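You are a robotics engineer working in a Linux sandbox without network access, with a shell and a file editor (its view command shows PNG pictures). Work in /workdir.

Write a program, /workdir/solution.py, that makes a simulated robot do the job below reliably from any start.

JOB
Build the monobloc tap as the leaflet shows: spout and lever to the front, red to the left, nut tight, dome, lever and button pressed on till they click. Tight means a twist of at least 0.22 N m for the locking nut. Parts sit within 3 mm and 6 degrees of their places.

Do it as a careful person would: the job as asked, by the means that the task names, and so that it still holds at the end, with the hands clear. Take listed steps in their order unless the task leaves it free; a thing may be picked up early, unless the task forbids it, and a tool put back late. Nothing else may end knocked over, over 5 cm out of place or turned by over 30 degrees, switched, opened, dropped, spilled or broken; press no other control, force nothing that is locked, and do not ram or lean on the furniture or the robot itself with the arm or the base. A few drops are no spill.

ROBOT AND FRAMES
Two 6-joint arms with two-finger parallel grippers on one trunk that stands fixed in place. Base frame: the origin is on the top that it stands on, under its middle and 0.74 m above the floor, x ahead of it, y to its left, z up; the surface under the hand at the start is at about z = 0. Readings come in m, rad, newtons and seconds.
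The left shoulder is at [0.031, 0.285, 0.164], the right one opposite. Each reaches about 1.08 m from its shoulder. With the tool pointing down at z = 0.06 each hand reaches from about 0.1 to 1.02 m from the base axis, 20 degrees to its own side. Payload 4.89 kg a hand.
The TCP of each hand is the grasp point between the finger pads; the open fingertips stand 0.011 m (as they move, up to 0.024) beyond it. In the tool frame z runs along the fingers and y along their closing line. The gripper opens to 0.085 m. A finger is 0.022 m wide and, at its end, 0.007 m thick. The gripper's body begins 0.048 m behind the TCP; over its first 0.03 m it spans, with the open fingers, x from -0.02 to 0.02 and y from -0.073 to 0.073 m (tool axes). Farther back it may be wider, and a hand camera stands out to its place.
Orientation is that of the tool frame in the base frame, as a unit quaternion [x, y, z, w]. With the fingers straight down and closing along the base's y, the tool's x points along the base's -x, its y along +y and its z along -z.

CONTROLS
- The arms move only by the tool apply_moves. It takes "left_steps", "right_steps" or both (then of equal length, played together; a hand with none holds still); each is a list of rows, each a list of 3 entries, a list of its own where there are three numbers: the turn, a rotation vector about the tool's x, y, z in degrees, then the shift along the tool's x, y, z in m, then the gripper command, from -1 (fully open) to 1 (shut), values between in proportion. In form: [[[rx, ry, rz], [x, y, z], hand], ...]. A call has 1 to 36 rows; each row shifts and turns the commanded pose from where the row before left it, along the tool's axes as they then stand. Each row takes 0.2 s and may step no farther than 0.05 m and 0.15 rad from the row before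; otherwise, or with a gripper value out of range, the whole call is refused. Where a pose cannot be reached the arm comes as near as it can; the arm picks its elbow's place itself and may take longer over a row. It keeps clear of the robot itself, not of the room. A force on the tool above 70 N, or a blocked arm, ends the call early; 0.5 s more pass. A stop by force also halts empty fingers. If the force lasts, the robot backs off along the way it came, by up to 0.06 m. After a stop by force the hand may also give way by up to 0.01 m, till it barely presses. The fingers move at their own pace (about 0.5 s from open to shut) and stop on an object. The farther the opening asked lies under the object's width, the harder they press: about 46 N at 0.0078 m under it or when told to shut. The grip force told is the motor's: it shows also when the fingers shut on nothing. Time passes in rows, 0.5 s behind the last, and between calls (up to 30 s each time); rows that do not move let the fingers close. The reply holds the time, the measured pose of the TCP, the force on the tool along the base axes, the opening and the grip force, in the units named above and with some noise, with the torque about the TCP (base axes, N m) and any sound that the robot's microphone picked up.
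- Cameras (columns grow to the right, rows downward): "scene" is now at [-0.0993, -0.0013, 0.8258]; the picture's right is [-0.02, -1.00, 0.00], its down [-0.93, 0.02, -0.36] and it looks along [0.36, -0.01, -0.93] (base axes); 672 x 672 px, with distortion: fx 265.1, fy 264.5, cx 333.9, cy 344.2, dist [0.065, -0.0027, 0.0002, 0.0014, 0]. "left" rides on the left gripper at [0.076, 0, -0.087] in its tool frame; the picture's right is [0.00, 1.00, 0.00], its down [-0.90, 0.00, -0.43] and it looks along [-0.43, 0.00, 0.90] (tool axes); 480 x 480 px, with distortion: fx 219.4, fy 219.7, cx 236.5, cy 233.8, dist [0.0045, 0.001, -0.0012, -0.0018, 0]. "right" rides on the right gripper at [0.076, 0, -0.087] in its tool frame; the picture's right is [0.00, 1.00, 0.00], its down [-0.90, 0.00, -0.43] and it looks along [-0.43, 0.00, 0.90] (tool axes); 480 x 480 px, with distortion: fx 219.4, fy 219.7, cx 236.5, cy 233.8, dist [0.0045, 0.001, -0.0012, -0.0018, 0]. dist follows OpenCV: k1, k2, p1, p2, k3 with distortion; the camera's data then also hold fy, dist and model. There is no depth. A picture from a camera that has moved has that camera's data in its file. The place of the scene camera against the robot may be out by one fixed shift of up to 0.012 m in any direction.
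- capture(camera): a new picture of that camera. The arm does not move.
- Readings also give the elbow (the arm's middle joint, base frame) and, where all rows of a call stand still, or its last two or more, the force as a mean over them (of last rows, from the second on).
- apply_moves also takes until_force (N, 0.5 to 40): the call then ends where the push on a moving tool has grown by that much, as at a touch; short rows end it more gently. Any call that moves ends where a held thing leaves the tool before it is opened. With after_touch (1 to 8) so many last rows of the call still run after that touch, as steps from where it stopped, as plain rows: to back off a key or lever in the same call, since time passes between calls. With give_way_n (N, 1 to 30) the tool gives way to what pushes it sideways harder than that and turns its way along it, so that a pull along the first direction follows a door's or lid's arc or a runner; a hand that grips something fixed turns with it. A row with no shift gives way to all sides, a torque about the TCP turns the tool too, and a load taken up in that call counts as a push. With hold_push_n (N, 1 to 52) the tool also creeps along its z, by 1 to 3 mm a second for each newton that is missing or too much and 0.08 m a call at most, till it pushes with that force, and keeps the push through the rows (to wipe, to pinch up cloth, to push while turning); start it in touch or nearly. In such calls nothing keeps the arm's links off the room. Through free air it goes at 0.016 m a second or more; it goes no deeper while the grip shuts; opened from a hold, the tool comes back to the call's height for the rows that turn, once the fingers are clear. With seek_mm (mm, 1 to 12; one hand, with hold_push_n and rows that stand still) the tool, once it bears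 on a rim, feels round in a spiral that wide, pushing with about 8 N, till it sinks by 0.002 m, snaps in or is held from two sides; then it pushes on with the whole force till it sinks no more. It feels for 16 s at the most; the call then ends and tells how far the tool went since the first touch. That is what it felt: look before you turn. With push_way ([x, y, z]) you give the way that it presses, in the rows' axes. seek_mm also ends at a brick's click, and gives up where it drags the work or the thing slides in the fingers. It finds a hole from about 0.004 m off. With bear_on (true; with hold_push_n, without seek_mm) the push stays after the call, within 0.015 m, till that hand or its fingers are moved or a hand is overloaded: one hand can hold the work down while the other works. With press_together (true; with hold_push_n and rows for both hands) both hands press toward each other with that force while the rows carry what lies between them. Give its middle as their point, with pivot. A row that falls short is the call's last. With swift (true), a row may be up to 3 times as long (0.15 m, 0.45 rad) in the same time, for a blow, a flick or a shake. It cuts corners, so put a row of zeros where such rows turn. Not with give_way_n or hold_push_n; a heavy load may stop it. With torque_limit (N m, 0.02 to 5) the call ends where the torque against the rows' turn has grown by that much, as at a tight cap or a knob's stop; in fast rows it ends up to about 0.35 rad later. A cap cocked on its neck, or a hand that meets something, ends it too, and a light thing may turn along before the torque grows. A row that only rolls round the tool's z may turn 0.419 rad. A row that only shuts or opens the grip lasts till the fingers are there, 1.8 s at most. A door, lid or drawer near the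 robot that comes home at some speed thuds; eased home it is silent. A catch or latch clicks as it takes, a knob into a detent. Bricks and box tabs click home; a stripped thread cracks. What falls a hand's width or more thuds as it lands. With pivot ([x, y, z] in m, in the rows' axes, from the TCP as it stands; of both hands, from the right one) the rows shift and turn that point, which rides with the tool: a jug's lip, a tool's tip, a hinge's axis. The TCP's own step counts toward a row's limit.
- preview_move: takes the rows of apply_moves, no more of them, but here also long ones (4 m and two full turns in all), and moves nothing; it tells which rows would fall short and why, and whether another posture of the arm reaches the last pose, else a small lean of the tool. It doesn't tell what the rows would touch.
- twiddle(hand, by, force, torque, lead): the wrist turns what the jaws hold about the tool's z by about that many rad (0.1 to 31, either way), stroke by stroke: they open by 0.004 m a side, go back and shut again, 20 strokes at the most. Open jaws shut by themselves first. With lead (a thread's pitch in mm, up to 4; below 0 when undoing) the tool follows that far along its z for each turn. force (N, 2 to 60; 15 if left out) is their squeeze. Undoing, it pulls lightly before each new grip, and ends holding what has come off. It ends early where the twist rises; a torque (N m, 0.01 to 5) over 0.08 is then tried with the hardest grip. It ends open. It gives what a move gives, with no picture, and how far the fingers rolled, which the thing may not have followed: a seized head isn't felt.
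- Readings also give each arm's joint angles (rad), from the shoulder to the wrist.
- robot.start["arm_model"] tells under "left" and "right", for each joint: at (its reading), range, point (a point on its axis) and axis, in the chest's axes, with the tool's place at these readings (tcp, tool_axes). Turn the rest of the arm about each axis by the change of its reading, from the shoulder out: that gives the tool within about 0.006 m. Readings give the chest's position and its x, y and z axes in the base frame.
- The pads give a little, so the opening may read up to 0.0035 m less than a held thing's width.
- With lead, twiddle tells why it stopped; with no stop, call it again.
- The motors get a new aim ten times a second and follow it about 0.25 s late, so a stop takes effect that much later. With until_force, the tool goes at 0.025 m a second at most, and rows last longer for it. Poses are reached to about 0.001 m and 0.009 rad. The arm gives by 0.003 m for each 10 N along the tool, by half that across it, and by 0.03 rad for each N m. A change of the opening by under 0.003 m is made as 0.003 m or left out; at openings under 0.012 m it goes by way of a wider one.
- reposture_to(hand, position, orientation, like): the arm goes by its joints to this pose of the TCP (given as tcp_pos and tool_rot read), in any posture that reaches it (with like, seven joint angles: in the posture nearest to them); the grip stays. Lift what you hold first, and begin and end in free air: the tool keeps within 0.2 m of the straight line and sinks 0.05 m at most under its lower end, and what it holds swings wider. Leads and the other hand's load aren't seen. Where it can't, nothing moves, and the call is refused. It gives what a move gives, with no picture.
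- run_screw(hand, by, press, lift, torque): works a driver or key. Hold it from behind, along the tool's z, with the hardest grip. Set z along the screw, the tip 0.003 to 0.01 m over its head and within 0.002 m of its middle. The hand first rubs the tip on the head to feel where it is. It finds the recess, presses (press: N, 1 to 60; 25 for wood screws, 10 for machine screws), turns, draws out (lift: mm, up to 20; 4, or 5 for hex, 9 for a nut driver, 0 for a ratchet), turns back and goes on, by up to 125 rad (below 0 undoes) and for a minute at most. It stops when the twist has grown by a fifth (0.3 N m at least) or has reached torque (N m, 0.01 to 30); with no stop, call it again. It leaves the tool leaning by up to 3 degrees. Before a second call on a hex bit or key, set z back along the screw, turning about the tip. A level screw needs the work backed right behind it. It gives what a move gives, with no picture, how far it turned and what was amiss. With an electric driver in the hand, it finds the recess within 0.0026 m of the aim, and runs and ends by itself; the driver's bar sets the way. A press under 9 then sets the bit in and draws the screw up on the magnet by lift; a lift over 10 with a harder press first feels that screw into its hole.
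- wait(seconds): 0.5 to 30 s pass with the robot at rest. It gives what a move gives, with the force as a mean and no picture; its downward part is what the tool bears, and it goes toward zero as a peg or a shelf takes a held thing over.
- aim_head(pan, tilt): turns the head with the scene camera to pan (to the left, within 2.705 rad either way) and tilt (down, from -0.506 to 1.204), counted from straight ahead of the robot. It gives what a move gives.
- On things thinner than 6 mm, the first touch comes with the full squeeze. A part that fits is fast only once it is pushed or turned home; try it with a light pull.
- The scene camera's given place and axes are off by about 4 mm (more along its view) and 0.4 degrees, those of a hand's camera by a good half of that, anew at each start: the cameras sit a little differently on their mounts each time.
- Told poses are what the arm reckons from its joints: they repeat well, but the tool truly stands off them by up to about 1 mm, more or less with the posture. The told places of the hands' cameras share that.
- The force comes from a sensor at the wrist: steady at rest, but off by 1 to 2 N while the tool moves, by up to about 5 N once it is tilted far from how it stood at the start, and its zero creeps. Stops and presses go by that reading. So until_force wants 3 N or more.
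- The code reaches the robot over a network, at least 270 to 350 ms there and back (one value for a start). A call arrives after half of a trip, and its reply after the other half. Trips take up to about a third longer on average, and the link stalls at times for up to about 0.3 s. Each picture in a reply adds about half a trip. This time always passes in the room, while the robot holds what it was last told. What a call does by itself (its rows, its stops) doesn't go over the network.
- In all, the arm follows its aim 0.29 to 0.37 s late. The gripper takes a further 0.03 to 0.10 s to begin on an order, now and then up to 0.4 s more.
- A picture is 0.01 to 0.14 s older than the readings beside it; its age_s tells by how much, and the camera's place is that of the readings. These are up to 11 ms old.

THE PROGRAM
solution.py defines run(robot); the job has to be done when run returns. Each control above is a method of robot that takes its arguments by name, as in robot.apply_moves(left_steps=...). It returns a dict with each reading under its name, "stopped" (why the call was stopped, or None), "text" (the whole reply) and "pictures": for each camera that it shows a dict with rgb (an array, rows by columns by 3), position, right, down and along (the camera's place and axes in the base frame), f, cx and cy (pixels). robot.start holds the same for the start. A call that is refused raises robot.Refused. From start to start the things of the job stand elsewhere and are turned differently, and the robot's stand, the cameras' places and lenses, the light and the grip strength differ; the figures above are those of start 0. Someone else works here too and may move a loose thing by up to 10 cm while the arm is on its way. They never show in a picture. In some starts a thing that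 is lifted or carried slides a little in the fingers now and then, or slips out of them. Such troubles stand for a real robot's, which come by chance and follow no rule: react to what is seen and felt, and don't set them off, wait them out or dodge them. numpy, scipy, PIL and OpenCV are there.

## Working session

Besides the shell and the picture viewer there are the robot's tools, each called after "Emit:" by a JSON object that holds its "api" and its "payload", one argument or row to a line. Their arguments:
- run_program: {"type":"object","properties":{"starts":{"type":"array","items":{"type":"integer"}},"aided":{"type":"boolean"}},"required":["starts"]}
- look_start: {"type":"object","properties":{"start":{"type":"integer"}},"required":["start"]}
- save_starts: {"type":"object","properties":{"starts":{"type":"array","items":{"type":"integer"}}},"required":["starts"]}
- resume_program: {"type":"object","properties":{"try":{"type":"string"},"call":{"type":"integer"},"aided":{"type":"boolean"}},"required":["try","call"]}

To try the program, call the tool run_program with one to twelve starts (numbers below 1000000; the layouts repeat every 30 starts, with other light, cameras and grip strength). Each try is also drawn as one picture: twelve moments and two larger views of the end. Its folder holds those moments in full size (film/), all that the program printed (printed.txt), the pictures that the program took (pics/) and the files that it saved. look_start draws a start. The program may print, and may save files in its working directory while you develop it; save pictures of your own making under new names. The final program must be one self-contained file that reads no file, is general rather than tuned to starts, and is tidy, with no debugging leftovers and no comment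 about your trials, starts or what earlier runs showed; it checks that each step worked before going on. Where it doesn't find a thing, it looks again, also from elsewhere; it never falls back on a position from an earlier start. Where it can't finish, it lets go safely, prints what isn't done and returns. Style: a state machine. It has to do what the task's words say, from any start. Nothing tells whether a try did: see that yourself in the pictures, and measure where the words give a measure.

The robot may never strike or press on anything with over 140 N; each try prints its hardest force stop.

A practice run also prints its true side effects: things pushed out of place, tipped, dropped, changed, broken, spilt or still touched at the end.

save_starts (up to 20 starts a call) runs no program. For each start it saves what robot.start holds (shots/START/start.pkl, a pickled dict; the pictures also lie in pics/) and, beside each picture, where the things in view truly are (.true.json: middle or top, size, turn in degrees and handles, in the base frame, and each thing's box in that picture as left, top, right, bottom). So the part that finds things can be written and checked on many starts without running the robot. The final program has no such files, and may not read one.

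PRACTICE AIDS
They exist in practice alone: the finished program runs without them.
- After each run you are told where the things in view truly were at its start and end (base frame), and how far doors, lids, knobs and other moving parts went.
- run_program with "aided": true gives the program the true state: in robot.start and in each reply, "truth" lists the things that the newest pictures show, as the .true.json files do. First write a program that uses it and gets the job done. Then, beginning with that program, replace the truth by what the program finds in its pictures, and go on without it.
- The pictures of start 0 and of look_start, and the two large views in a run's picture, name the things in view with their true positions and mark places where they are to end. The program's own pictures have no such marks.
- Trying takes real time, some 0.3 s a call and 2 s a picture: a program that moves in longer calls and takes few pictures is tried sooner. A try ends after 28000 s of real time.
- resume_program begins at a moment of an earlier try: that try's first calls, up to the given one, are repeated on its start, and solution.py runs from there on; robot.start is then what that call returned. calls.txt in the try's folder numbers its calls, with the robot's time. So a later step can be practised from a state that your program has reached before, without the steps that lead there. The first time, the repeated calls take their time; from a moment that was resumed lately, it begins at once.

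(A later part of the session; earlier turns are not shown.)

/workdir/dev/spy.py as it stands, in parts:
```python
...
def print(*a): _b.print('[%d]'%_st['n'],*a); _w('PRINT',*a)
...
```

Emit:
{"api": "run_program", "payload": {
  "starts": [182,153,154,155,156,157,158,159,160,161,162,163],
  "aided": false
}}

```text
start 182: the program ran to its end; ended at 616 s after 256 calls; force stops 1, the hardest at 70 N; side effects: none; picture: runs/039_start182/film.png
truly, at the start (base frame, m): chrome base ring middle [0.282, -0.044, 0.005], turned 94.0 degrees; bearing ring middle [0.1, 0.147, 0.004], turned -34.0 degrees; bearing ring middle [0.247, 0.204, 0.004], turned -96.0 degrees; swivel spout middle [0.363, -0.212, 0.056], turned -66.0 degrees; tap cartridge middle [0.533, 0.249, 0.033], turned -82.0 degrees; locking nut middle [0.332, 0.185, 0.013], turned -21.0 degrees; chrome dome middle [0.489, 0.337, 0.018], turned -46.0 degrees; tap lever middle [0.416, -0.411, 0.018], turned -44.0 degrees; red and blue button middle [0.198, -0.281, 0.005], turned -106.0 degrees; leaflet middle [0.629, -0.053, 0.133], turned -95.0 degrees; spout rest middle [0.363, -0.212, 0.031], turned -66.0 degrees
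truly, at the end (base frame, m): chrome base ring middle [0.38, -0.035, 0.043], turned 104.0 degrees; bearing ring middle [0.38, -0.035, 0.11], turned -9.0 degrees; bearing ring middle [0.38, -0.035, 0.052], turned -114.0 degrees; swivel spout middle [0.303, -0.035, 0.102], turned -90.0 degrees; tap cartridge middle [0.38, -0.035, 0.133], turned -90.0 degrees; locking nut middle [0.38, -0.035, 0.134], turned -64.0 degrees; chrome dome middle [0.38, -0.035, 0.132], turned -87.0 degrees; tap lever middle [0.344, -0.036, 0.168], turned -90.0 degrees; red and blue button middle [0.38, -0.035, 0.181], turned -89.0 degrees; mixer tap carton middle [0.655, -0.465, 0.035], turned -93.0 degrees
The tap is built.

start 153: the program ran to its end; ended at 1018 s after 404 calls; force stops 0; side effects: none; picture: runs/039_start153/film.png
truly, at the start (base frame, m): chrome base ring middle [0.362, 0.127, 0.005], turned -136.0 degrees; bearing ring middle [0.407, 0.277, 0.004], turned -154.0 degrees; bearing ring middle [0.189, -0.026, 0.004], turned -168.0 degrees; swivel spout middle [0.333, -0.191, 0.028], turned 27.0 degrees; tap cartridge middle [0.37, -0.018, 0.033], turned -164.0 degrees; locking nut middle [0.319, 0.269, 0.013], turned -72.0 degrees; chrome dome middle [0.297, 0.39, 0.018], turned 180.0 degrees; tap lever middle [0.395, -0.344, 0.018], turned -116.0 degrees; red and blue button middle [0.113, -0.168, 0.005], turned 2.0 degrees; leaflet middle [0.564, 0.015, 0.133], turned -90.0 degrees; mixer tap carton middle [0.555, -0.415, 0.035], turned -93.0 degrees; spout rest middle [0.313, -0.185, 0.031], turned -90.0 degrees
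truly, at the end (base frame, m): chrome base ring middle [0.28, 0.015, 0.043], turned -180.0 degrees; bearing ring middle [0.28, 0.015, 0.052], turned -135.0 degrees; bearing ring middle [0.28, 0.015, 0.11], turned -58.0 degrees; swivel spout middle [0.203, 0.014, 0.102], turned -89.0 degrees; chrome dome middle [0.28, 0.015, 0.132], turned -146.0 degrees; tap lever middle [0.243, 0.015, 0.168], turned -90.0 degrees; red and blue button middle [0.28, 0.015, 0.181], turned -90.0 degrees; mixer tap carton middle [0.555, -0.415, 0.035], turned -93.0 degrees; switch grid carton middle [0.555, -0.805, 0.045], turned -85.0 degrees
spout: it slipped out of the fingers
lever: it slipped out of the fingers
lever: it slipped out of the fingers
The tap is built.

start 154: the program ran to its end; ended at 663 s after 266 calls; force stops 0; side effects: none; picture: runs/039_start154/film.png
truly, at the start (base frame, m): chrome base ring middle [0.266, -0.038, 0.005], turned 51.0 degrees; bearing ring middle [0.449, 0.251, 0.004], turned 47.0 degrees; swivel spout middle [0.375, -0.178, 0.056], turned -73.0 degrees; tap cartridge middle [0.255, 0.157, 0.033], turned -153.0 degrees; locking nut middle [0.396, 0.136, 0.013], turned 16.0 degrees; chrome dome middle [0.447, 0.37, 0.018], turned -132.0 degrees; tap lever middle [0.257, -0.321, 0.018], turned -106.0 degrees; red and blue button middle [0.397, -0.342, 0.005], turned 26.0 degrees; leaflet middle [0.664, -0.035, 0.133], turned -90.0 degrees; spout rest middle [0.375, -0.178, 0.031], turned -73.0 degrees; mixer tap carton middle [0.655, -0.465, 0.035], turned -93.0 degrees
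truly, at the end (base frame, m): chrome base ring middle [0.38, -0.035, 0.043], turned 46.0 degrees; bearing ring middle [0.38, -0.035, 0.11], turned 59.0 degrees; bearing ring middle [0.38, -0.035, 0.052], turned 11.0 degrees; swivel spout middle [0.303, -0.036, 0.102], turned -89.0 degrees; tap cartridge middle [0.38, -0.035, 0.133], turned -90.0 degrees; locking nut middle [0.38, -0.035, 0.134], turned -4.0 degrees; chrome dome middle [0.38, -0.035, 0.132], turned -175.0 degrees; tap lever middle [0.344, -0.034, 0.168], turned -90.0 degrees; red and blue button middle [0.38, -0.035, 0.181], turned -90.0 degrees; mixer tap carton middle [0.655, -0.465, 0.035], turned -93.0 degrees
button: it sits wrongly and is taken off again
The tap is built.

start 155: the program ran to its end; ended at 626 s after 247 calls; force stops 0; side effects: none; picture: runs/039_start155/film.png
truly, at the start (base frame, m): chrome base ring middle [0.332, 0.186, 0.005], turned -4.0 degrees; bearing ring middle [0.52, 0.217, 0.004], turned -161.0 degrees; bearing ring middle [0.177, 0.057, 0.004], turned 174.0 degrees; swivel spout middle [0.4, -0.241, 0.028], turned -49.0 degrees; tap cartridge middle [0.153, 0.178, 0.033], turned 152.0 degrees; locking nut middle [0.407, 0.246, 0.013], turned -84.0 degrees; chrome dome middle [0.395, 0.349, 0.018], turned 47.0 degrees; tap lever middle [0.446, -0.409, 0.018], turned -64.0 degrees; red and blue button middle [0.512, -0.324, 0.005], turned 72.0 degrees; leaflet middle [0.664, -0.035, 0.133], turned -90.0 degrees; spout rest middle [0.395, -0.249, 0.031], turned -89.0 degrees
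truly, at the end (base frame, m): chrome base ring middle [0.38, -0.035, 0.043], turned -23.0 degrees; bearing ring middle [0.38, -0.035, 0.052], turned 180.0 degrees; bearing ring middle [0.38, -0.035, 0.11], turned -177.0 degrees; swivel spout middle [0.303, -0.034, 0.102], turned -91.0 degrees; tap cartridge middle [0.38, -0.035, 0.133], turned -90.0 degrees; locking nut middle [0.38, -0.035, 0.134], turned -124.0 degrees; chrome dome middle [0.38, -0.035, 0.132], turned 3.0 degrees; tap lever middle [0.344, -0.035, 0.168], turned -89.0 degrees; red and blue button middle [0.38, -0.035, 0.181], turned -91.0 degrees; mixer tap carton middle [0.655, -0.465, 0.035], turned -93.0 degrees
button: it sits wrongly and is taken off again
The tap is built.

start 156: the program ran to its end; ended at 755 s after 287 calls; force stops 0; side effects: none; picture: runs/039_start156/film.png
truly, at the start (base frame, m): chrome base ring middle [0.487, -0.154, 0.005], turned 52.0 degrees; bearing ring middle [0.215, -0.198, 0.004], turned 57.0 degrees; bearing ring middle [0.307, 0.288, 0.004], turned -32.0 degrees; swivel spout middle [0.419, -0.341, 0.056], turned -88.0 degrees; tap cartridge middle [0.302, -0.179, 0.033], turned 68.0 degrees; locking nut middle [0.375, 0.086, 0.013], turned -124.0 degrees; chrome dome middle [0.57, 0.22, 0.018], turned -43.0 degrees; tap lever middle [0.488, -0.47, 0.018], turned -43.0 degrees; red and blue button middle [0.259, -0.33, 0.005], turned -74.0 degrees; leaflet middle [0.664, -0.177, 0.133], turned -90.0 degrees; mixer tap carton middle [0.655, -0.565, 0.035], turned -93.0 degrees; spout rest middle [0.419, -0.341, 0.031], turned -88.0 degrees
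truly, at the end (base frame, m): chrome base ring middle [0.38, -0.135, 0.043], turned 66.0 degrees; bearing ring middle [0.38, -0.135, 0.052], turned 89.0 degrees; bearing ring middle [0.38, -0.135, 0.11], turned -112.0 degrees; swivel spout middle [0.303, -0.134, 0.102], turned -90.0 degrees; tap cartridge middle [0.38, -0.135, 0.133], turned -90.0 degrees; locking nut middle [0.38, -0.135, 0.134], turned -125.0 degrees; chrome dome middle [0.38, -0.135, 0.132], turned -74.0 degrees; tap lever middle [0.343, -0.135, 0.168], turned -90.0 degrees; red and blue button middle [0.38, -0.135, 0.181], turned -90.0 degrees; spout rest middle [0.419, -0.341, 0.031], turned -88.0 degrees; mixer tap carton middle [0.655, -0.565, 0.035], turned -93.0 degrees
lower bearing ring: the fingers met something on the way down
The tap is built.

start 157: the program ran to its end; ended at 658 s after 251 calls; force stops 0; side effects: none; picture: runs/039_start157/film.png
truly, at the start (base frame, m): chrome base ring middle [0.217, 0.024, 0.005], turned -8.0 degrees; bearing ring middle [0.482, -0.003, 0.004], turned -163.0 degrees; bearing ring middle [0.451, 0.271, 0.004], turned -17.0 degrees; swivel spout middle [0.366, -0.127, 0.056], turned -81.0 degrees; tap cartridge middle [0.238, 0.242, 0.033], turned -176.0 degrees; locking nut middle [0.365, 0.328, 0.013], turned -67.0 degrees; chrome dome middle [0.41, 0.448, 0.018], turned 121.0 degrees; tap lever middle [0.459, -0.347, 0.018], turned -111.0 degrees; red and blue button middle [0.28, -0.259, 0.005], turned -120.0 degrees; leaflet middle [0.654, 0.011, 0.133], turned -90.0 degrees; spout rest middle [0.366, -0.127, 0.031], turned -81.0 degrees
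truly, at the end (base frame, m): chrome base ring middle [0.38, 0.015, 0.043], turned 2.0 degrees; bearing ring middle [0.38, 0.015, 0.052], turned 70.0 degrees; bearing ring middle [0.38, 0.015, 0.111], turned -51.0 degrees; swivel spout middle [0.303, 0.016, 0.102], turned -91.0 degrees; tap cartridge middle [0.38, 0.015, 0.133], turned -87.0 degrees; locking nut middle [0.38, 0.015, 0.134], turned -125.0 degrees; chrome dome middle [0.38, 0.015, 0.132], turned 44.0 degrees; tap lever middle [0.343, 0.015, 0.168], turned -89.0 degrees; red and blue button middle [0.38, 0.015, 0.181], turned -90.0 degrees
lever: it slipped out of the fingers
The tap is built.

start 158: the program ran to its end; ended at 738 s after 289 calls; force stops 0; side effects: none; picture: runs/039_start158/film.png
truly, at the start (base frame, m): chrome base ring middle [0.204, -0.081, 0.005], turned -179.0 degrees; bearing ring middle [0.251, 0.112, 0.004], turned 93.0 degrees; bearing ring middle [0.506, 0.131, 0.004], turned 99.0 degrees; swivel spout middle [0.433, -0.277, 0.056], turned -93.0 degrees; tap cartridge middle [0.429, 0.067, 0.033], turned -31.0 degrees; locking nut middle [0.447, 0.211, 0.013], turned -94.0 degrees; chrome dome middle [0.336, 0.342, 0.018], turned 165.0 degrees; tap lever middle [0.445, -0.435, 0.018], turned 12.0 degrees; red and blue button middle [0.244, -0.274, 0.005], turned 122.0 degrees; leaflet middle [0.665, -0.061, 0.133], turned -90.0 degrees; spout rest middle [0.433, -0.277, 0.031], turned -93.0 degrees
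truly, at the end (base frame, m): chrome base ring middle [0.38, -0.085, 0.043], turned -177.0 degrees; bearing ring middle [0.38, -0.085, 0.052], turned 90.0 degrees; bearing ring middle [0.38, -0.085, 0.11], turned 77.0 degrees; swivel spout middle [0.303, -0.085, 0.102], turned -90.0 degrees; tap cartridge middle [0.38, -0.085, 0.133], turned -89.0 degrees; locking nut middle [0.38, -0.085, 0.134], turned -125.0 degrees; chrome dome middle [0.38, -0.085, 0.132], turned 102.0 degrees; tap lever middle [0.344, -0.085, 0.168], turned -90.0 degrees; red and blue button middle [0.38, -0.085, 0.181], turned -90.0 degrees; mixer tap carton middle [0.655, -0.515, 0.035], turned -93.0 degrees
cartridge: it slipped out of the fingers
cartridge: it slipped out of the fingers
The tap is built.

start 159: the program ran to its end; ended at 792 s after 337 calls; force stops 0; side effects: none; picture: runs/039_start159/film.png
truly, at the start (base frame, m): chrome base ring middle [0.255, 0.16, 0.005], turned 79.0 degrees; bearing ring middle [0.215, 0.027, 0.004], turned 95.0 degrees; bearing ring middle [0.232, 0.275, 0.004], turned -176.0 degrees; swivel spout middle [0.426, -0.184, 0.033], turned 141.0 degrees; tap cartridge middle [0.174, -0.063, 0.033], turned -22.0 degrees; locking nut middle [0.432, 0.173, 0.013], turned 56.0 degrees; chrome dome middle [0.556, 0.303, 0.018], turned 81.0 degrees; tap lever middle [0.319, -0.388, 0.018], turned -64.0 degrees; red and blue button middle [0.283, -0.293, 0.005], turned -174.0 degrees; leaflet middle [0.656, -0.043, 0.133], turned -90.0 degrees; spout rest middle [0.418, -0.217, 0.031], turned -85.0 degrees
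truly, at the end (base frame, m): chrome base ring middle [0.38, -0.035, 0.043], turned 67.0 degrees; bearing ring middle [0.38, -0.035, 0.11], turned 94.0 degrees; bearing ring middle [0.38, -0.035, 0.052], turned 136.0 degrees; swivel spout middle [0.303, -0.036, 0.102], turned -89.0 degrees; tap cartridge middle [0.38, -0.035, 0.133], turned -89.0 degrees; locking nut middle [0.38, -0.035, 0.134], turned 55.0 degrees; chrome dome middle [0.38, -0.035, 0.132], turned 40.0 degrees; tap lever middle [0.344, -0.035, 0.168], turned -89.0 degrees; red and blue button middle [0.38, -0.035, 0.181], turned -92.0 degrees
lever: it slipped out of the fingers
The tap is built.

start 160: the program ran to its end; ended at 652 s after 268 calls; force stops 0; side effects: none; picture: runs/039_start160/film.png
truly, at the start (base frame, m): chrome base ring middle [0.282, 0.087, 0.005], turned -151.0 degrees; bearing ring middle [0.243, 0.525, 0.004], turned 129.0 degrees; bearing ring middle [0.476, 0.249, 0.004], turned -128.0 degrees; swivel spout middle [0.334, -0.091, 0.056], turned -91.0 degrees; tap cartridge middle [0.186, 0.04, 0.033], turned 7.0 degrees; locking nut middle [0.379, 0.278, 0.013], turned -127.0 degrees; chrome dome middle [0.514, 0.335, 0.018], turned -93.0 degrees; tap lever middle [0.405, -0.18, 0.018], turned -97.0 degrees; red and blue button middle [0.443, -0.259, 0.005], turned -173.0 degrees; leaflet middle [0.658, 0.031, 0.133], turned -88.0 degrees; spout rest middle [0.333, -0.091, 0.031], turned -91.0 degrees; mixer tap carton middle [0.655, -0.365, 0.035], turned -93.0 degrees
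truly, at the end (base frame, m): chrome base ring middle [0.38, 0.065, 0.043], turned -164.0 degrees; bearing ring middle [0.38, 0.065, 0.11], turned 6.0 degrees; bearing ring middle [0.38, 0.065, 0.052], turned -153.0 degrees; swivel spout middle [0.303, 0.065, 0.102], turned -90.0 degrees; chrome dome middle [0.38, 0.065, 0.132], turned -133.0 degrees; tap lever middle [0.344, 0.065, 0.168], turned -91.0 degrees; red and blue button middle [0.38, 0.065, 0.181], turned -88.0 degrees; hood switch module middle [0.32, -0.829, 0.02], turned -88.0 degrees
dome: it slipped out of the fingers
The tap is built.

start 161: the program ran to its end; ended at 737 s after 284 calls; force stops 0; side effects: none; picture: runs/039_start161/film.png
truly, at the start (base frame, m): chrome base ring middle [0.271, 0.116, 0.005], turned -101.0 degrees; bearing ring middle [0.187, 0.19, 0.004], turned -20.0 degrees; bearing ring middle [0.225, 0.305, 0.004], turned 14.0 degrees; swivel spout middle [0.248, -0.232, 0.056], turned -113.0 degrees; tap cartridge middle [0.221, -0.047, 0.033], turned -31.0 degrees; locking nut middle [0.308, 0.198, 0.013], turned -92.0 degrees; chrome dome middle [0.383, 0.33, 0.018], turned 44.0 degrees; tap lever middle [0.366, -0.382, 0.018], turned -5.0 degrees; red and blue button middle [0.256, -0.346, 0.005], turned -116.0 degrees; leaflet middle [0.585, -0.063, 0.133], turned -99.0 degrees; spout rest middle [0.247, -0.232, 0.031], turned -113.0 degrees
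truly, at the end (base frame, m): chrome base ring middle [0.33, -0.085, 0.043], turned -105.0 degrees; bearing ring middle [0.33, -0.085, 0.052], turned -24.0 degrees; bearing ring middle [0.33, -0.085, 0.11], turned 10.0 degrees; swivel spout middle [0.253, -0.085, 0.102], turned -90.0 degrees; tap cartridge middle [0.33, -0.085, 0.133], turned -90.0 degrees; locking nut middle [0.33, -0.085, 0.134], turned 165.0 degrees; chrome dome middle [0.33, -0.085, 0.132], turned -2.0 degrees; tap lever middle [0.293, -0.085, 0.168], turned -90.0 degrees; red and blue button middle [0.33, -0.085, 0.181], turned -90.0 degrees; mixer tap carton middle [0.605, -0.515, 0.035], turned -93.0 degrees
lever: it doesn't show between the fingers
The tap is built.

start 162: the program ran to its end; ended at 729 s after 292 calls; force stops 0; side effects: none; picture: runs/039_start162/film.png
truly, at the start (base frame, m): bearing ring middle [0.082, -0.099, 0.004], turned -146.0 degrees; bearing ring middle [0.365, 0.129, 0.004], turned 33.0 degrees; swivel spout middle [0.26, -0.2, 0.056], turned -101.0 degrees; tap cartridge middle [0.202, 0.0, 0.033], turned -112.0 degrees; locking nut middle [0.284, 0.105, 0.013], turned -90.0 degrees; chrome dome middle [0.276, 0.368, 0.018], turned -113.0 degrees; tap lever middle [0.377, -0.338, 0.018], turned 7.0 degrees; red and blue button middle [0.26, -0.335, 0.005], turned -108.0 degrees; leaflet middle [0.555, 0.009, 0.133], turned -91.0 degrees
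truly, at the end (base frame, m): chrome base ring middle [0.28, -0.035, 0.043], turned -40.0 degrees; bearing ring middle [0.28, -0.035, 0.11], turned 143.0 degrees; bearing ring middle [0.28, -0.035, 0.052], turned 29.0 degrees; swivel spout middle [0.203, -0.035, 0.102], turned -90.0 degrees; tap cartridge middle [0.28, -0.035, 0.133], turned -89.0 degrees; locking nut middle [0.28, -0.035, 0.134], turned -65.0 degrees; chrome dome middle [0.28, -0.035, 0.132], turned 126.0 degrees; tap lever middle [0.243, -0.035, 0.168], turned -91.0 degrees; red and blue button middle [0.28, -0.035, 0.181], turned -90.0 degrees; mixer tap carton middle [0.555, -0.465, 0.035], turned -93.0 degrees
button: it slipped out of the fingers
The tap is built.

start 163: the program ran to its end; ended at 632 s after 256 calls; force stops 0; side effects: none; picture: runs/039_start163/film.png
truly, at the start (base frame, m): chrome base ring middle [0.533, 0.352, 0.005], turned -27.0 degrees; bearing ring middle [0.323, 0.104, 0.004], turned -148.0 degrees; bearing ring middle [0.179, 0.299, 0.004], turned -167.0 degrees; swivel spout middle [0.426, -0.206, 0.056], turned -63.0 degrees; tap cartridge middle [0.498, -0.013, 0.033], turned -27.0 degrees; locking nut middle [0.485, 0.071, 0.013], turned 7.0 degrees; chrome dome middle [0.343, 0.2, 0.018], turned -112.0 degrees; tap lever middle [0.467, -0.4, 0.018], turned -74.0 degrees; red and blue button middle [0.238, -0.323, 0.005], turned -124.0 degrees; leaflet middle [0.664, -0.035, 0.133], turned -90.0 degrees; spout rest middle [0.425, -0.206, 0.031], turned -63.0 degrees
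truly, at the end (base frame, m): chrome base ring middle [0.38, -0.035, 0.043], turned -75.0 degrees; bearing ring middle [0.38, -0.035, 0.052], turned -154.0 degrees; bearing ring middle [0.38, -0.035, 0.11], turned 157.0 degrees; swivel spout middle [0.303, -0.034, 0.102], turned -91.0 degrees; tap cartridge middle [0.38, -0.035, 0.133], turned -90.0 degrees; locking nut middle [0.38, -0.035, 0.134], turned -5.0 degrees; chrome dome middle [0.38, -0.035, 0.132], turned -130.0 degrees; tap lever middle [0.344, -0.035, 0.168], turned -90.0 degrees; red and blue button middle [0.38, -0.035, 0.181], turned -92.0 degrees; mixer tap carton middle [0.655, -0.465, 0.035], turned -93.0 degrees
The tap is built.
```

```bash
cd /workdir && cmp solution.py final_039.py && cmp solution.py runs/039_start182/solution.py && echo same; cp -r src src_bak_039; awk '{printf "%s:%.1f%s ", $1, $2-p, ($4=="apply_moves"?"":substr($4,1,3)); p=$2}' runs/039_start182/calls.txt | fold -w 200; echo; cat runs/039_start182/printed.txt; grep -h "passed its limit" runs/0[23]*/log.txt | cut -c1-220
```

```text
same
1:2.2 2:3.2 3:2.6 4:0.3cap 5:2.2 6:0.3cap 7:3.0 8:3.4 9:0.3cap 10:3.1 11:0.3cap 12:11.4 13:0.3cap 14:5.6 15:0.3cap 16:3.4 17:0.3cap 18:3.9 19:5.3 20:0.3cap 21:6.5 22:0.3cap 23:3.3 24:0.4cap 25:13.1 26
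:3.8 27:0.3cap 28:5.6 29:0.3cap 30:1.4 31:2.2 32:1.5 33:4.3 34:0.3cap 35:1.8 36:4.0 37:1.5 38:1.8 39:1.5 40:0.4cap 41:0.8pre 42:3.6 43:3.1 44:0.3cap 45:5.6 46:0.4cap 47:1.3 48:1.2 49:2.2 50:1.5 51:4.7
 52:0.4cap 53:1.7 54:1.2 55:3.9 56:1.6 57:1.8 58:1.5 59:0.4cap 60:4.7 61:0.4cap 62:1.4 63:5.3 64:0.3cap 65:1.4 66:1.2 67:1.1 68:2.2 69:1.6 70:4.1 71:0.3cap 72:1.9 73:1.1 74:2.2 75:8.0 76:2.0 77:1.8 78
:1.7 79:0.3cap 80:0.9pre 81:4.2 82:0.3cap 83:5.8 84:0.3cap 85:2.4 86:1.6 87:5.2 88:0.3cap 89:1.8 90:1.2 91:1.1 92:3.1 93:1.5 94:1.6 95:1.5 96:0.4cap 97:2.9 98:0.4cap 99:3.8 100:0.3cap 101:1.6 102:5.4 
103:0.3cap 104:1.3 105:1.2 106:2.0 107:1.5 108:5.1 109:0.3cap 110:1.7 111:1.2 112:1.1 113:3.5 114:1.6 115:1.3 116:2.0 117:0.3cap 118:2.1 119:1.2 120:2.7 121:1.3 122:2.3 123:0.3cap 124:1.6 125:5.4 126:
0.3cap 127:1.4 128:1.5 129:1.6 130:5.1 131:0.3cap 132:1.8 133:1.2 134:1.1 135:3.8 136:1.6 137:1.6 138:1.5 139:0.3cap 140:1.8 141:2.3 142:68.9twi 143:22.4twi 144:1.4 145:1.3 146:1.6 147:1.1 148:2.1 149
:1.3 150:3.0 151:0.3cap 152:5.7 153:0.4cap 154:1.3 155:1.6 156:1.6 157:6.4 158:0.3cap 159:1.8 160:1.1 161:4.3 162:1.6 163:1.6 164:1.5 165:0.3cap 166:2.2 167:1.4 168:2.6 169:3.2 170:1.2 171:1.4 172:3.8
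 173:2.5 174:0.4cap 175:5.7 176:0.4cap 177:1.3 178:1.2 179:2.2 180:1.5 181:5.6 182:0.3cap 183:1.8 184:2.2 185:16.3 186:1.5 187:1.6 188:1.6 189:0.3cap 190:2.0 191:1.4 192:2.6 193:2.6 194:2.2 195:1.3 19
6:2.9 197:0.3cap 198:1.0pre 199:0.3pre 200:2.0 201:0.3cap 202:0.6pre 203:0.4pre 204:0.3pre 205:0.4pre 206:0.4pre 207:0.3pre 208:6.8 209:0.3cap 210:2.3pre 211:3.6 212:0.3cap 213:5.6 214:0.4cap 215:1.3 
216:1.2 217:1.1 218:1.6 219:1.5 220:4.0 221:0.3cap 222:2.7 223:1.6 224:1.9 225:0.3cap 226:3.3 227:0.3cap 228:5.6 229:0.3cap 230:1.4 231:1.7 232:1.6 233:5.3 234:0.3cap 235:1.7 236:2.5 237:1.5 238:1.4 2
39:1.8 240:0.3cap 241:2.3 242:1.2 243:2.5 244:2.6 245:1.3 246:2.6 247:0.3cap 248:2.6 249:3.2 250:1.5 251:1.2 252:1.6 253:1.7 254:2.1 255:0.4cap 256:4.2 
The tap is built.
  #559 t1337  r2  -> 369.4 -359.8 26.5 F[0.0, -0.3, 1.8] T[0.01, 0.03, 0.0] w17.6  stopped in row 1 (right hand): the force on the tool passed its limit at 70 N (the reading
PRINT button: the right arm was stopped: stopped in row 1 (right hand): the force on the tool passed its limit at 70 N (the readings are from after the stop); the commanded pose is now the measured one
  #185 t408  r16  -> 240.6 -141.0 114.7 F[8.0, -14.7, -1.9] T[-0.36, -0.31, -1.86] w42.3  stopped in row 12 (right hand): the force on the tool passed its limit at 96 N (the readin
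PRINT spout: the right arm was stopped: stopped in row 12 (right hand): the force on the tool passed its limit at 96 N (the readings are from after the stop); the commanded pose is now the measured one
```

View /workdir/runs/039_start182/film.png

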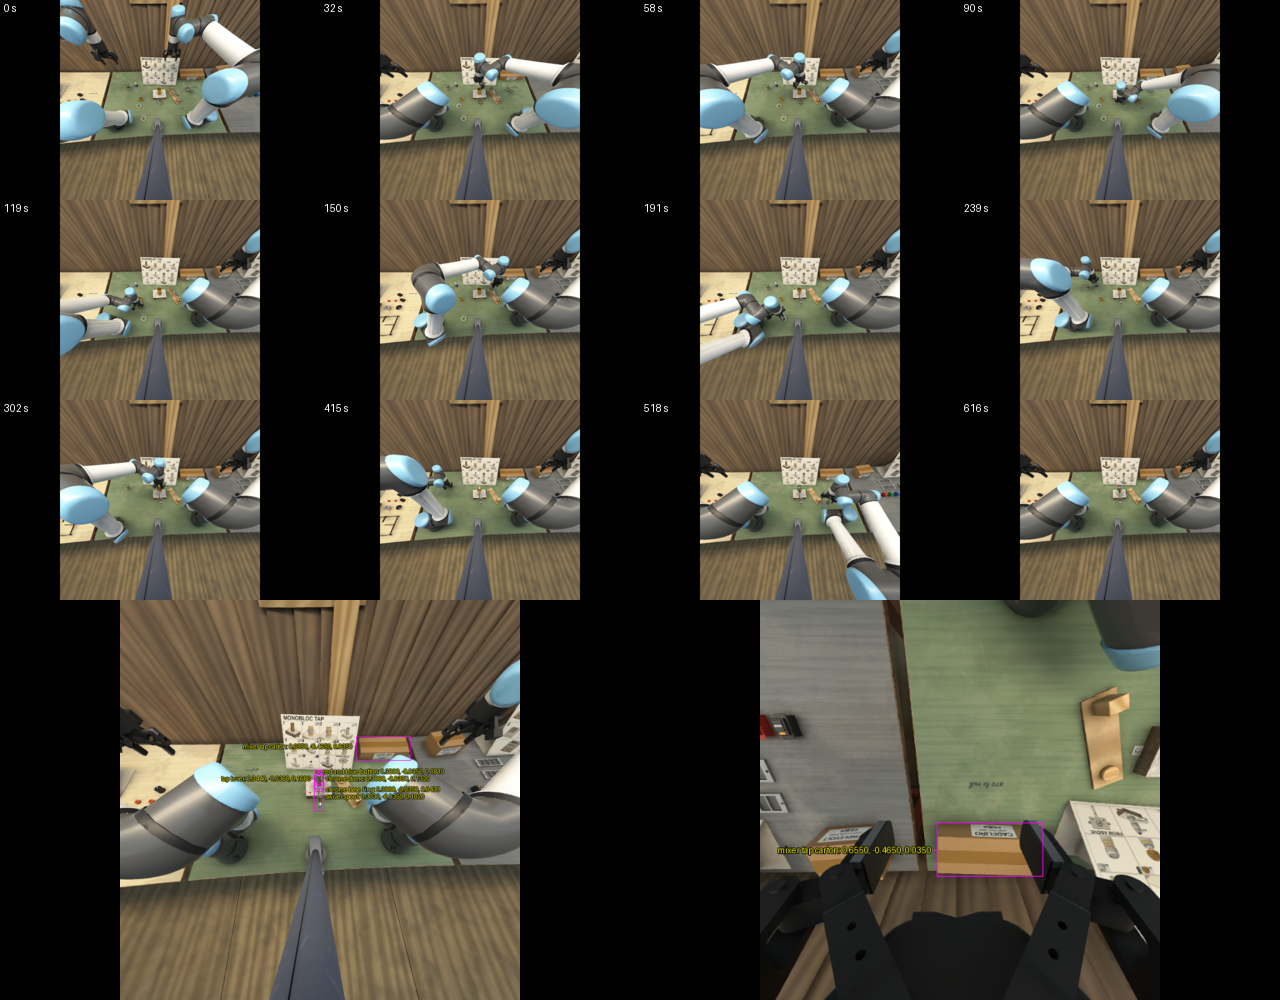

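```bash
cd /workdir && cat > solution.py <<'E'
def run(robot):
    s=robot.start
    for k in ('stopped','time_s','right_tcp_pos','right_tool_rot','right_force','right_wrist_torque','right_gripper_width','right_grasp_force'): print(k,s.get(k))
    o=robot.capture(camera='right')
    for t in o.get('truth',[]):
        if 'button' in t['name']: print(t['name'],t['centre'],t.get('yaw'),t.get('tilt'))
E
```

```text
(no output)
```

Emit:
{"api": "resume_program", "payload": {
  "try": "039_start182",
  "call": 218,
  "aided": true
}}

```text
start 182: the program ran to its end; ended at 544 s after 1 calls; force stops 1, the hardest at 70 N; side effects: mx button is still touched; picture: runs/040_start182/film.png
truly, at the start (base frame, m): chrome base ring middle [0.282, -0.044, 0.005], turned 94.0 degrees; bearing ring middle [0.1, 0.147, 0.004], turned -34.0 degrees; bearing ring middle [0.247, 0.204, 0.004], turned -96.0 degrees; swivel spout middle [0.363, -0.212, 0.056], turned -66.0 degrees; tap cartridge middle [0.533, 0.249, 0.033], turned -82.0 degrees; locking nut middle [0.332, 0.185, 0.013], turned -21.0 degrees; chrome dome middle [0.489, 0.337, 0.018], turned -46.0 degrees; tap lever middle [0.416, -0.411, 0.018], turned -44.0 degrees; red and blue button middle [0.198, -0.281, 0.005], turned -106.0 degrees; leaflet middle [0.629, -0.053, 0.133], turned -95.0 degrees; spout rest middle [0.363, -0.212, 0.031], turned -66.0 degrees
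truly, at the end (base frame, m): chrome base ring middle [0.38, -0.035, 0.043], turned 104.0 degrees; bearing ring middle [0.38, -0.035, 0.052], turned -114.0 degrees; swivel spout middle [0.303, -0.037, 0.102], turned -89.0 degrees; tap cartridge middle [0.38, -0.035, 0.133], turned -90.0 degrees; locking nut middle [0.38, -0.035, 0.134], turned -64.0 degrees; chrome dome middle [0.38, -0.035, 0.132], turned -87.0 degrees; tap lever middle [0.344, -0.036, 0.168], turned -90.0 degrees; red and blue button middle [0.198, -0.28, 0.005], turned -106.0 degrees; spout rest middle [0.363, -0.212, 0.031], turned -66.0 degrees
stopped None
time_s 543.2
right_tcp_pos [0.2011, -0.2755, 0.0272]
right_tool_rot [-0.492, 0.86, -0.063, -0.115]
right_force [0.3, -1.1, -0.7]
right_wrist_torque [0.12, 0.06, -0.02]
right_gripper_width 0.0176
right_grasp_force 30.2
red and blue button [0.198, -0.28, 0.005] -106.0 0
```

Emit:
{"api": "resume_program", "payload": {
  "try": "039_start182",
  "call": 231,
  "aided": true
}}

```text
start 182: the program ran to its end; ended at 569 s after 1 calls; force stops 0; side effects: mx button is still touched; picture: runs/041_start182/film.png
truly, at the start (base frame, m): chrome base ring middle [0.282, -0.044, 0.005], turned 94.0 degrees; bearing ring middle [0.1, 0.147, 0.004], turned -34.0 degrees; bearing ring middle [0.247, 0.204, 0.004], turned -96.0 degrees; swivel spout middle [0.363, -0.212, 0.056], turned -66.0 degrees; tap cartridge middle [0.533, 0.249, 0.033], turned -82.0 degrees; locking nut middle [0.332, 0.185, 0.013], turned -21.0 degrees; chrome dome middle [0.489, 0.337, 0.018], turned -46.0 degrees; tap lever middle [0.416, -0.411, 0.018], turned -44.0 degrees; red and blue button middle [0.198, -0.281, 0.005], turned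 -106.0 degrees; leaflet middle [0.629, -0.053, 0.133], turned -95.0 degrees; spout rest middle [0.363, -0.212, 0.031], turned -66.0 degrees
truly, at the end (base frame, m): chrome base ring middle [0.38, -0.035, 0.043], turned 104.0 degrees; swivel spout middle [0.303, -0.037, 0.102], turned -89.0 degrees; chrome dome middle [0.38, -0.035, 0.132], turned -87.0 degrees; tap lever middle [0.344, -0.036, 0.168], turned -90.0 degrees; red and blue button middle [0.221, -0.149, 0.005], turned -106.0 degrees; spout rest middle [0.363, -0.212, 0.031], turned -66.0 degrees; leaflet middle [0.629, -0.053, 0.133], turned -95.0 degrees
stopped None
time_s 568.1
right_tcp_pos [0.2207, -0.1487, 0.0259]
right_tool_rot [-0.118, 0.993, 0.002, 0.001]
right_force [0.1, -0.1, 1.1]
right_wrist_torque [0.01, 0.02, 0.03]
right_gripper_width 0.0176
right_grasp_force 29.3
red and blue button [0.221, -0.149, 0.005] -106.0 0
```

```bash
cd /workdir && cp final_039.py solution.py && cmp solution.py runs/039_start182/solution.py && echo restored
```

```text
restored
```

```bash
cd /workdir && cat > solution.py <<'E'
def run(robot):
    s=robot.start
    print(s.get('text'))
E
```

```text
(no output)
```

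Emit:
{"api": "resume_program", "payload": {
  "try": "039_start182",
  "call": 185
}}

```text
start 182: the program ran to its end; ended at 493 s after 0 calls; force stops 0; side effects: mx lever is still touched; picture: runs/042_start182/film.png
truly, at the start (base frame, m): chrome base ring middle [0.282, -0.044, 0.005], turned 94.0 degrees; bearing ring middle [0.1, 0.147, 0.004], turned -34.0 degrees; bearing ring middle [0.247, 0.204, 0.004], turned -96.0 degrees; swivel spout middle [0.363, -0.212, 0.056], turned -66.0 degrees; tap cartridge middle [0.533, 0.249, 0.033], turned -82.0 degrees; locking nut middle [0.332, 0.185, 0.013], turned -21.0 degrees; chrome dome middle [0.489, 0.337, 0.018], turned -46.0 degrees; tap lever middle [0.416, -0.411, 0.018], turned -44.0 degrees; red and blue button middle [0.198, -0.281, 0.005], turned -106.0 degrees; leaflet middle [0.629, -0.053, 0.133], turned -95.0 degrees; spout rest middle [0.363, -0.212, 0.031], turned -66.0 degrees
truly, at the end (base frame, m): chrome base ring middle [0.38, -0.035, 0.043], turned 104.0 degrees; bearing ring middle [0.38, -0.035, 0.11], turned -9.0 degrees; bearing ring middle [0.38, -0.035, 0.052], turned -114.0 degrees; swivel spout middle [0.303, -0.037, 0.102], turned -89.0 degrees; tap cartridge middle [0.38, -0.035, 0.133], turned -90.0 degrees; locking nut middle [0.38, -0.035, 0.134], turned -64.0 degrees; chrome dome middle [0.38, -0.035, 0.132], turned -87.0 degrees; tap lever middle [0.343, -0.035, 0.169], turned -90.0 degrees; red and blue button middle [0.198, -0.281, 0.005], turned -106.0 degrees; spout rest middle [0.363, -0.212, 0.031], turned -66.0 degrees; leaflet middle [0.629, -0.053, 0.133], turned -95.0 degrees
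time_s: 492.4
left_tcp_pos: [0.36, 0.5601, 0.3603]
left_tool_rot: [0.002, 1.0, 0.0, -0.001]
left_force: [0.1, 0.1, 0.6]
left_mean force: [0.2, -0.04, 0.42]
left_wrist_torque: [-0.04, -0.01, 0.01]
left_gripper_width: 0.0848
left_grasp_force: 0.1
left_joint angles: [-0.852, -0.45, 0.0, 1.878, 1.428, 1.573, -0.855]
left_elbow: [-0.056, 0.2761, 0.547]
right_tcp_pos: [0.3805, -0.0351, 0.182]
right_tool_rot: [0.002, 1.0, 0.001, 0.0]
right_force: [0.5, -0.9, 0.6]
right_mean force: [0.85, 0.44, 5.37]
right_wrist_torque: [0.0, -0.12, 0.02]
right_gripper_width: 0.0397
right_grasp_force: 39.1
right_joint angles: [0.606, 0.061, 0.0, 1.941, 2.004, 1.569, 0.607]
right_elbow: [0.078, -0.3991, 0.588]
right joints allow a turn about the tool's z of: [2.443, -3.665]
the right tool went since the first touch: [0.0, -0.0002, -0.0001]
chest position: [-0.0001, -0.0001, 0.164]
chest axes: [[1.0, 0.0, 0.0], [0.0, 1.0, 0.0], [0.0, 0.0, 1.0]]
head pan, tilt: [-0.056, 1.136]
stopped in row 3 (right hand): it sank and bears again, or is held from two sides; the commanded pose is now the measured one
```

Emit:
{"api": "resume_program", "payload": {
  "try": "039_start182",
  "call": 143
}}

```text
start 182: the program ran to its end; ended at 394 s after 0 calls; force stops 0; side effects: none; picture: runs/043_start182/film.png
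truly, at the start (base frame, m): chrome base ring middle [0.282, -0.044, 0.005], turned 94.0 degrees; bearing ring middle [0.1, 0.147, 0.004], turned -34.0 degrees; bearing ring middle [0.247, 0.204, 0.004], turned -96.0 degrees; swivel spout middle [0.363, -0.212, 0.056], turned -66.0 degrees; tap cartridge middle [0.533, 0.249, 0.033], turned -82.0 degrees; locking nut middle [0.332, 0.185, 0.013], turned -21.0 degrees; chrome dome middle [0.489, 0.337, 0.018], turned -46.0 degrees; tap lever middle [0.416, -0.411, 0.018], turned -44.0 degrees; red and blue button middle [0.198, -0.281, 0.005], turned -106.0 degrees; leaflet middle [0.629, -0.053, 0.133], turned -95.0 degrees; spout rest middle [0.363, -0.212, 0.031], turned -66.0 degrees
truly, at the end (base frame, m): chrome base ring middle [0.38, -0.035, 0.043], turned 104.0 degrees; bearing ring middle [0.38, -0.035, 0.11], turned -9.0 degrees; bearing ring middle [0.38, -0.035, 0.052], turned -114.0 degrees; swivel spout middle [0.303, -0.037, 0.102], turned -89.0 degrees; tap cartridge middle [0.38, -0.035, 0.133], turned -90.0 degrees; locking nut middle [0.38, -0.035, 0.134], turned -64.0 degrees; chrome dome middle [0.489, 0.337, 0.018], turned -46.0 degrees; tap lever middle [0.416, -0.411, 0.018], turned -44.0 degrees; red and blue button middle [0.198, -0.281, 0.005], turned -106.0 degrees; spout rest middle [0.363, -0.212, 0.031], turned -66.0 degrees; leaflet middle [0.629, -0.053, 0.133], turned -95.0 degrees; mixer tap carton middle [0.655, -0.465, 0.035], turned -93.0 degrees
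time_s: 393.6
left_tcp_pos: [0.3804, -0.0353, 0.1607]
left_tool_rot: [0.282, 0.959, 0.001, 0.001]
left_force: [0.3, 0.0, 0.4]
left_mean force: [0.09, -0.03, 0.56]
left_wrist_torque: [0.0, 0.05, 0.01]
left_gripper_width: 0.048
left_grasp_force: 0.1
left_joint angles: [0.716, 0.215, 0.0, 1.824, 2.039, 1.573, 0.143]
left_elbow: [0.124, 0.3551, 0.579]
right_tcp_pos: [0.3592, -0.5603, 0.3598]
right_tool_rot: [-0.001, 1.0, 0.0, -0.001]
right_force: [0.7, 0.9, 0.0]
right_mean force: [0.57, 0.9, -0.04]
right_wrist_torque: [-0.12, 0.12, -0.01]
right_gripper_width: 0.0851
right_grasp_force: 0.0
right_joint angles: [-0.855, -0.452, 0.0, 1.88, 1.428, 1.573, -0.855]
right_elbow: [-0.0569, -0.275, 0.5459]
chest position: [-0.0001, -0.0001, 0.164]
chest axes: [[1.0, 0.0, 0.0], [0.0, 1.0, 0.0], [0.0, 0.0, 1.0]]
head pan, tilt: [-0.056, 1.136]
fingers rolled: 0.157
strokes: 2
stopped: the twist at the wrist rose to the torque asked for
```

Emit:
{"api": "resume_program", "payload": {
  "try": "039_start182",
  "call": 75
}}

```text
start 182: the program ran to its end; ended at 181 s after 0 calls; force stops 0; side effects: mx spout is still touched; picture: runs/044_start182/film.png
truly, at the start (base frame, m): chrome base ring middle [0.282, -0.044, 0.005], turned 94.0 degrees; bearing ring middle [0.1, 0.147, 0.004], turned -34.0 degrees; bearing ring middle [0.247, 0.204, 0.004], turned -96.0 degrees; swivel spout middle [0.363, -0.212, 0.056], turned -66.0 degrees; tap cartridge middle [0.533, 0.249, 0.033], turned -82.0 degrees; locking nut middle [0.332, 0.185, 0.013], turned -21.0 degrees; chrome dome middle [0.489, 0.337, 0.018], turned -46.0 degrees; tap lever middle [0.416, -0.411, 0.018], turned -44.0 degrees; red and blue button middle [0.198, -0.281, 0.005],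 turned -106.0 degrees; leaflet middle [0.629, -0.053, 0.133], turned -95.0 degrees; spout rest middle [0.363, -0.212, 0.031], turned -66.0 degrees
truly, at the end (base frame, m): chrome base ring middle [0.38, -0.035, 0.043], turned 104.0 degrees; bearing ring middle [0.1, 0.147, 0.004], turned -34.0 degrees; bearing ring middle [0.38, -0.035, 0.052], turned -114.0 degrees; swivel spout middle [0.303, -0.037, 0.102], turned -89.0 degrees; tap cartridge middle [0.533, 0.249, 0.033], turned -82.0 degrees; locking nut middle [0.332, 0.185, 0.013], turned -21.0 degrees; chrome dome middle [0.489, 0.337, 0.018], turned -46.0 degrees; tap lever middle [0.416, -0.411, 0.018], turned -44.0 degrees; red and blue button middle [0.198, -0.281, 0.005], turned -106.0 degrees; spout rest middle [0.363, -0.212, 0.031], turned -66.0 degrees; leaflet middle [0.629, -0.053, 0.133], turned -95.0 degrees; mixer tap carton middle [0.655, -0.465, 0.035], turned -93.0 degrees
time_s: 180.4
left_tcp_pos: [0.3246, -0.0365, 0.1041]
left_tool_rot: [1.0, 0.012, 0.009, 0.001]
left_force: [-0.4, 0.1, -2.5]
left_mean force: [-0.78, 0.65, -0.43]
left_wrist_torque: [-0.09, 0.0, -0.01]
left_gripper_width: 0.0208
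left_grasp_force: 38.9
left_joint angles: [0.794, 0.222, 0.0, 1.988, 2.222, 1.583, -2.323]
left_elbow: [0.121, 0.3481, 0.579]
right_tcp_pos: [0.3592, -0.5603, 0.3597]
right_tool_rot: [-0.001, 1.0, 0.0, -0.001]
right_force: [0.2, 0.8, 0.0]
right_mean force: [0.15, 0.8, 0.07]
right_wrist_torque: [-0.12, 0.06, 0.0]
right_gripper_width: 0.0851
right_grasp_force: 0.0
right_joint angles: [-0.855, -0.452, 0.0, 1.88, 1.428, 1.573, -0.855]
right_elbow: [-0.0569, -0.275, 0.5459]
left joints allow a turn about the tool's z of: [0.698, -5.236]
the left tool went since the first touch: [-0.0017, -0.0009, -0.0736]
chest position: [-0.0001, -0.0001, 0.164]
chest axes: [[1.0, 0.0, 0.0], [0.0, 1.0, 0.0], [0.0, 0.0, 1.0]]
head pan, tilt: [-0.056, 1.136]
stopped in row 3 (left hand): it sank and bears again, or is held from two sides; the commanded pose is now the measured one
```

```bash
cd /workdir && cp final_039.py solution.py && cmp solution.py runs/039_start182/solution.py && echo restored
```

```text
restored
```

```bash
cd /workdir && cat > solution.py <<'E'
def run(robot):
    s=robot.start
    for k in ('time_s','stopped','heard','right_tcp_pos','right_force','right_mean force','right_gripper_width'): print(k,s.get(k))
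E
```

```text
(no output)
```

Emit:
{"api": "resume_program", "payload": {
  "try": "039_start182",
  "call": 193
}}

```text
start 182: the program ran to its end; ended at 506 s after 0 calls; force stops 0; side effects: mx lever is still touched; picture: runs/045_start182/film.png
truly, at the start (base frame, m): chrome base ring middle [0.282, -0.044, 0.005], turned 94.0 degrees; bearing ring middle [0.1, 0.147, 0.004], turned -34.0 degrees; bearing ring middle [0.247, 0.204, 0.004], turned -96.0 degrees; swivel spout middle [0.363, -0.212, 0.056], turned -66.0 degrees; tap cartridge middle [0.533, 0.249, 0.033], turned -82.0 degrees; locking nut middle [0.332, 0.185, 0.013], turned -21.0 degrees; chrome dome middle [0.489, 0.337, 0.018], turned -46.0 degrees; tap lever middle [0.416, -0.411, 0.018], turned -44.0 degrees; red and blue button middle [0.198, -0.281, 0.005], turned -106.0 degrees; leaflet middle [0.629, -0.053, 0.133], turned -95.0 degrees; spout rest middle [0.363, -0.212, 0.031], turned -66.0 degrees
truly, at the end (base frame, m): chrome base ring middle [0.38, -0.035, 0.043], turned 104.0 degrees; swivel spout middle [0.303, -0.037, 0.102], turned -89.0 degrees; chrome dome middle [0.38, -0.035, 0.132], turned -87.0 degrees; tap lever middle [0.344, -0.035, 0.169], turned -90.0 degrees; red and blue button middle [0.198, -0.281, 0.005], turned -106.0 degrees; spout rest middle [0.363, -0.212, 0.031], turned -66.0 degrees; leaflet middle [0.629, -0.053, 0.133], turned -95.0 degrees
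time_s 506.0
stopped None
heard None
right_tcp_pos [0.38, -0.0346, 0.2013]
right_force [-4.7, -3.3, 24.6]
right_mean force [-3.91, -2.81, 21.57]
right_gripper_width 0.0163
```

Emit:
{"api": "resume_program", "payload": {
  "try": "039_start182",
  "call": 194
}}

```text
start 182: the program ran to its end; ended at 508 s after 0 calls; force stops 1, the hardest at 70 N; side effects: mx lever is still touched; picture: runs/046_start182/film.png
truly, at the start (base frame, m): chrome base ring middle [0.282, -0.044, 0.005], turned 94.0 degrees; bearing ring middle [0.1, 0.147, 0.004], turned -34.0 degrees; bearing ring middle [0.247, 0.204, 0.004], turned -96.0 degrees; swivel spout middle [0.363, -0.212, 0.056], turned -66.0 degrees; tap cartridge middle [0.533, 0.249, 0.033], turned -82.0 degrees; locking nut middle [0.332, 0.185, 0.013], turned -21.0 degrees; chrome dome middle [0.489, 0.337, 0.018], turned -46.0 degrees; tap lever middle [0.416, -0.411, 0.018], turned -44.0 degrees; red and blue button middle [0.198, -0.281, 0.005], turned -106.0 degrees; leaflet middle [0.629, -0.053, 0.133], turned -95.0 degrees; spout rest middle [0.363, -0.212, 0.031], turned -66.0 degrees
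truly, at the end (base frame, m): chrome base ring middle [0.38, -0.035, 0.043], turned 104.0 degrees; swivel spout middle [0.303, -0.037, 0.102], turned -89.0 degrees; chrome dome middle [0.38, -0.035, 0.132], turned -87.0 degrees; tap lever middle [0.344, -0.036, 0.168], turned -90.0 degrees; red and blue button middle [0.198, -0.281, 0.005], turned -106.0 degrees; spout rest middle [0.363, -0.212, 0.031], turned -66.0 degrees; leaflet middle [0.629, -0.053, 0.133], turned -95.0 degrees
time_s 508.2
stopped stopped in row 7 (right hand): the force on the tool passed its limit at 70 N (the readings are from after the stop); the commanded pose is now the measured one
heard snap
right_tcp_pos [0.38, -0.0346, 0.2005]
right_force [0.4, -0.1, 1.7]
right_mean force [-6.54, -4.61, 34.55]
right_gripper_width 0.016
```

Emit:
{"api": "resume_program", "payload": {
  "try": "039_start182",
  "call": 213
}}

```text
start 182: the program ran to its end; ended at 538 s after 0 calls; force stops 1, the hardest at 70 N; side effects: none; picture: runs/047_start182/film.png
truly, at the start (base frame, m): chrome base ring middle [0.282, -0.044, 0.005], turned 94.0 degrees; bearing ring middle [0.1, 0.147, 0.004], turned -34.0 degrees; bearing ring middle [0.247, 0.204, 0.004], turned -96.0 degrees; swivel spout middle [0.363, -0.212, 0.056], turned -66.0 degrees; tap cartridge middle [0.533, 0.249, 0.033], turned -82.0 degrees; locking nut middle [0.332, 0.185, 0.013], turned -21.0 degrees; chrome dome middle [0.489, 0.337, 0.018], turned -46.0 degrees; tap lever middle [0.416, -0.411, 0.018], turned -44.0 degrees; red and blue button middle [0.198, -0.281, 0.005], turned -106.0 degrees; leaflet middle [0.629, -0.053, 0.133], turned -95.0 degrees; spout rest middle [0.363, -0.212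, 0.031], turned -66.0 degrees
truly, at the end (base frame, m): chrome base ring middle [0.38, -0.035, 0.043], turned 104.0 degrees; swivel spout middle [0.303, -0.037, 0.102], turned -89.0 degrees; chrome dome middle [0.38, -0.035, 0.132], turned -87.0 degrees; tap lever middle [0.344, -0.036, 0.168], turned -90.0 degrees; red and blue button middle [0.198, -0.281, 0.005], turned -106.0 degrees; spout rest middle [0.363, -0.212, 0.031], turned -66.0 degrees
time_s 537.6
stopped None
heard None
right_tcp_pos [0.2008, -0.2743, 0.0274]
right_force [0.7, -1.3, -1.0]
right_mean force None
right_gripper_width 0.0323
```

```bash
cd /workdir && cp final_039.py solution.py && cmp solution.py runs/039_start182/solution.py && echo restored
```

```text
restored
```

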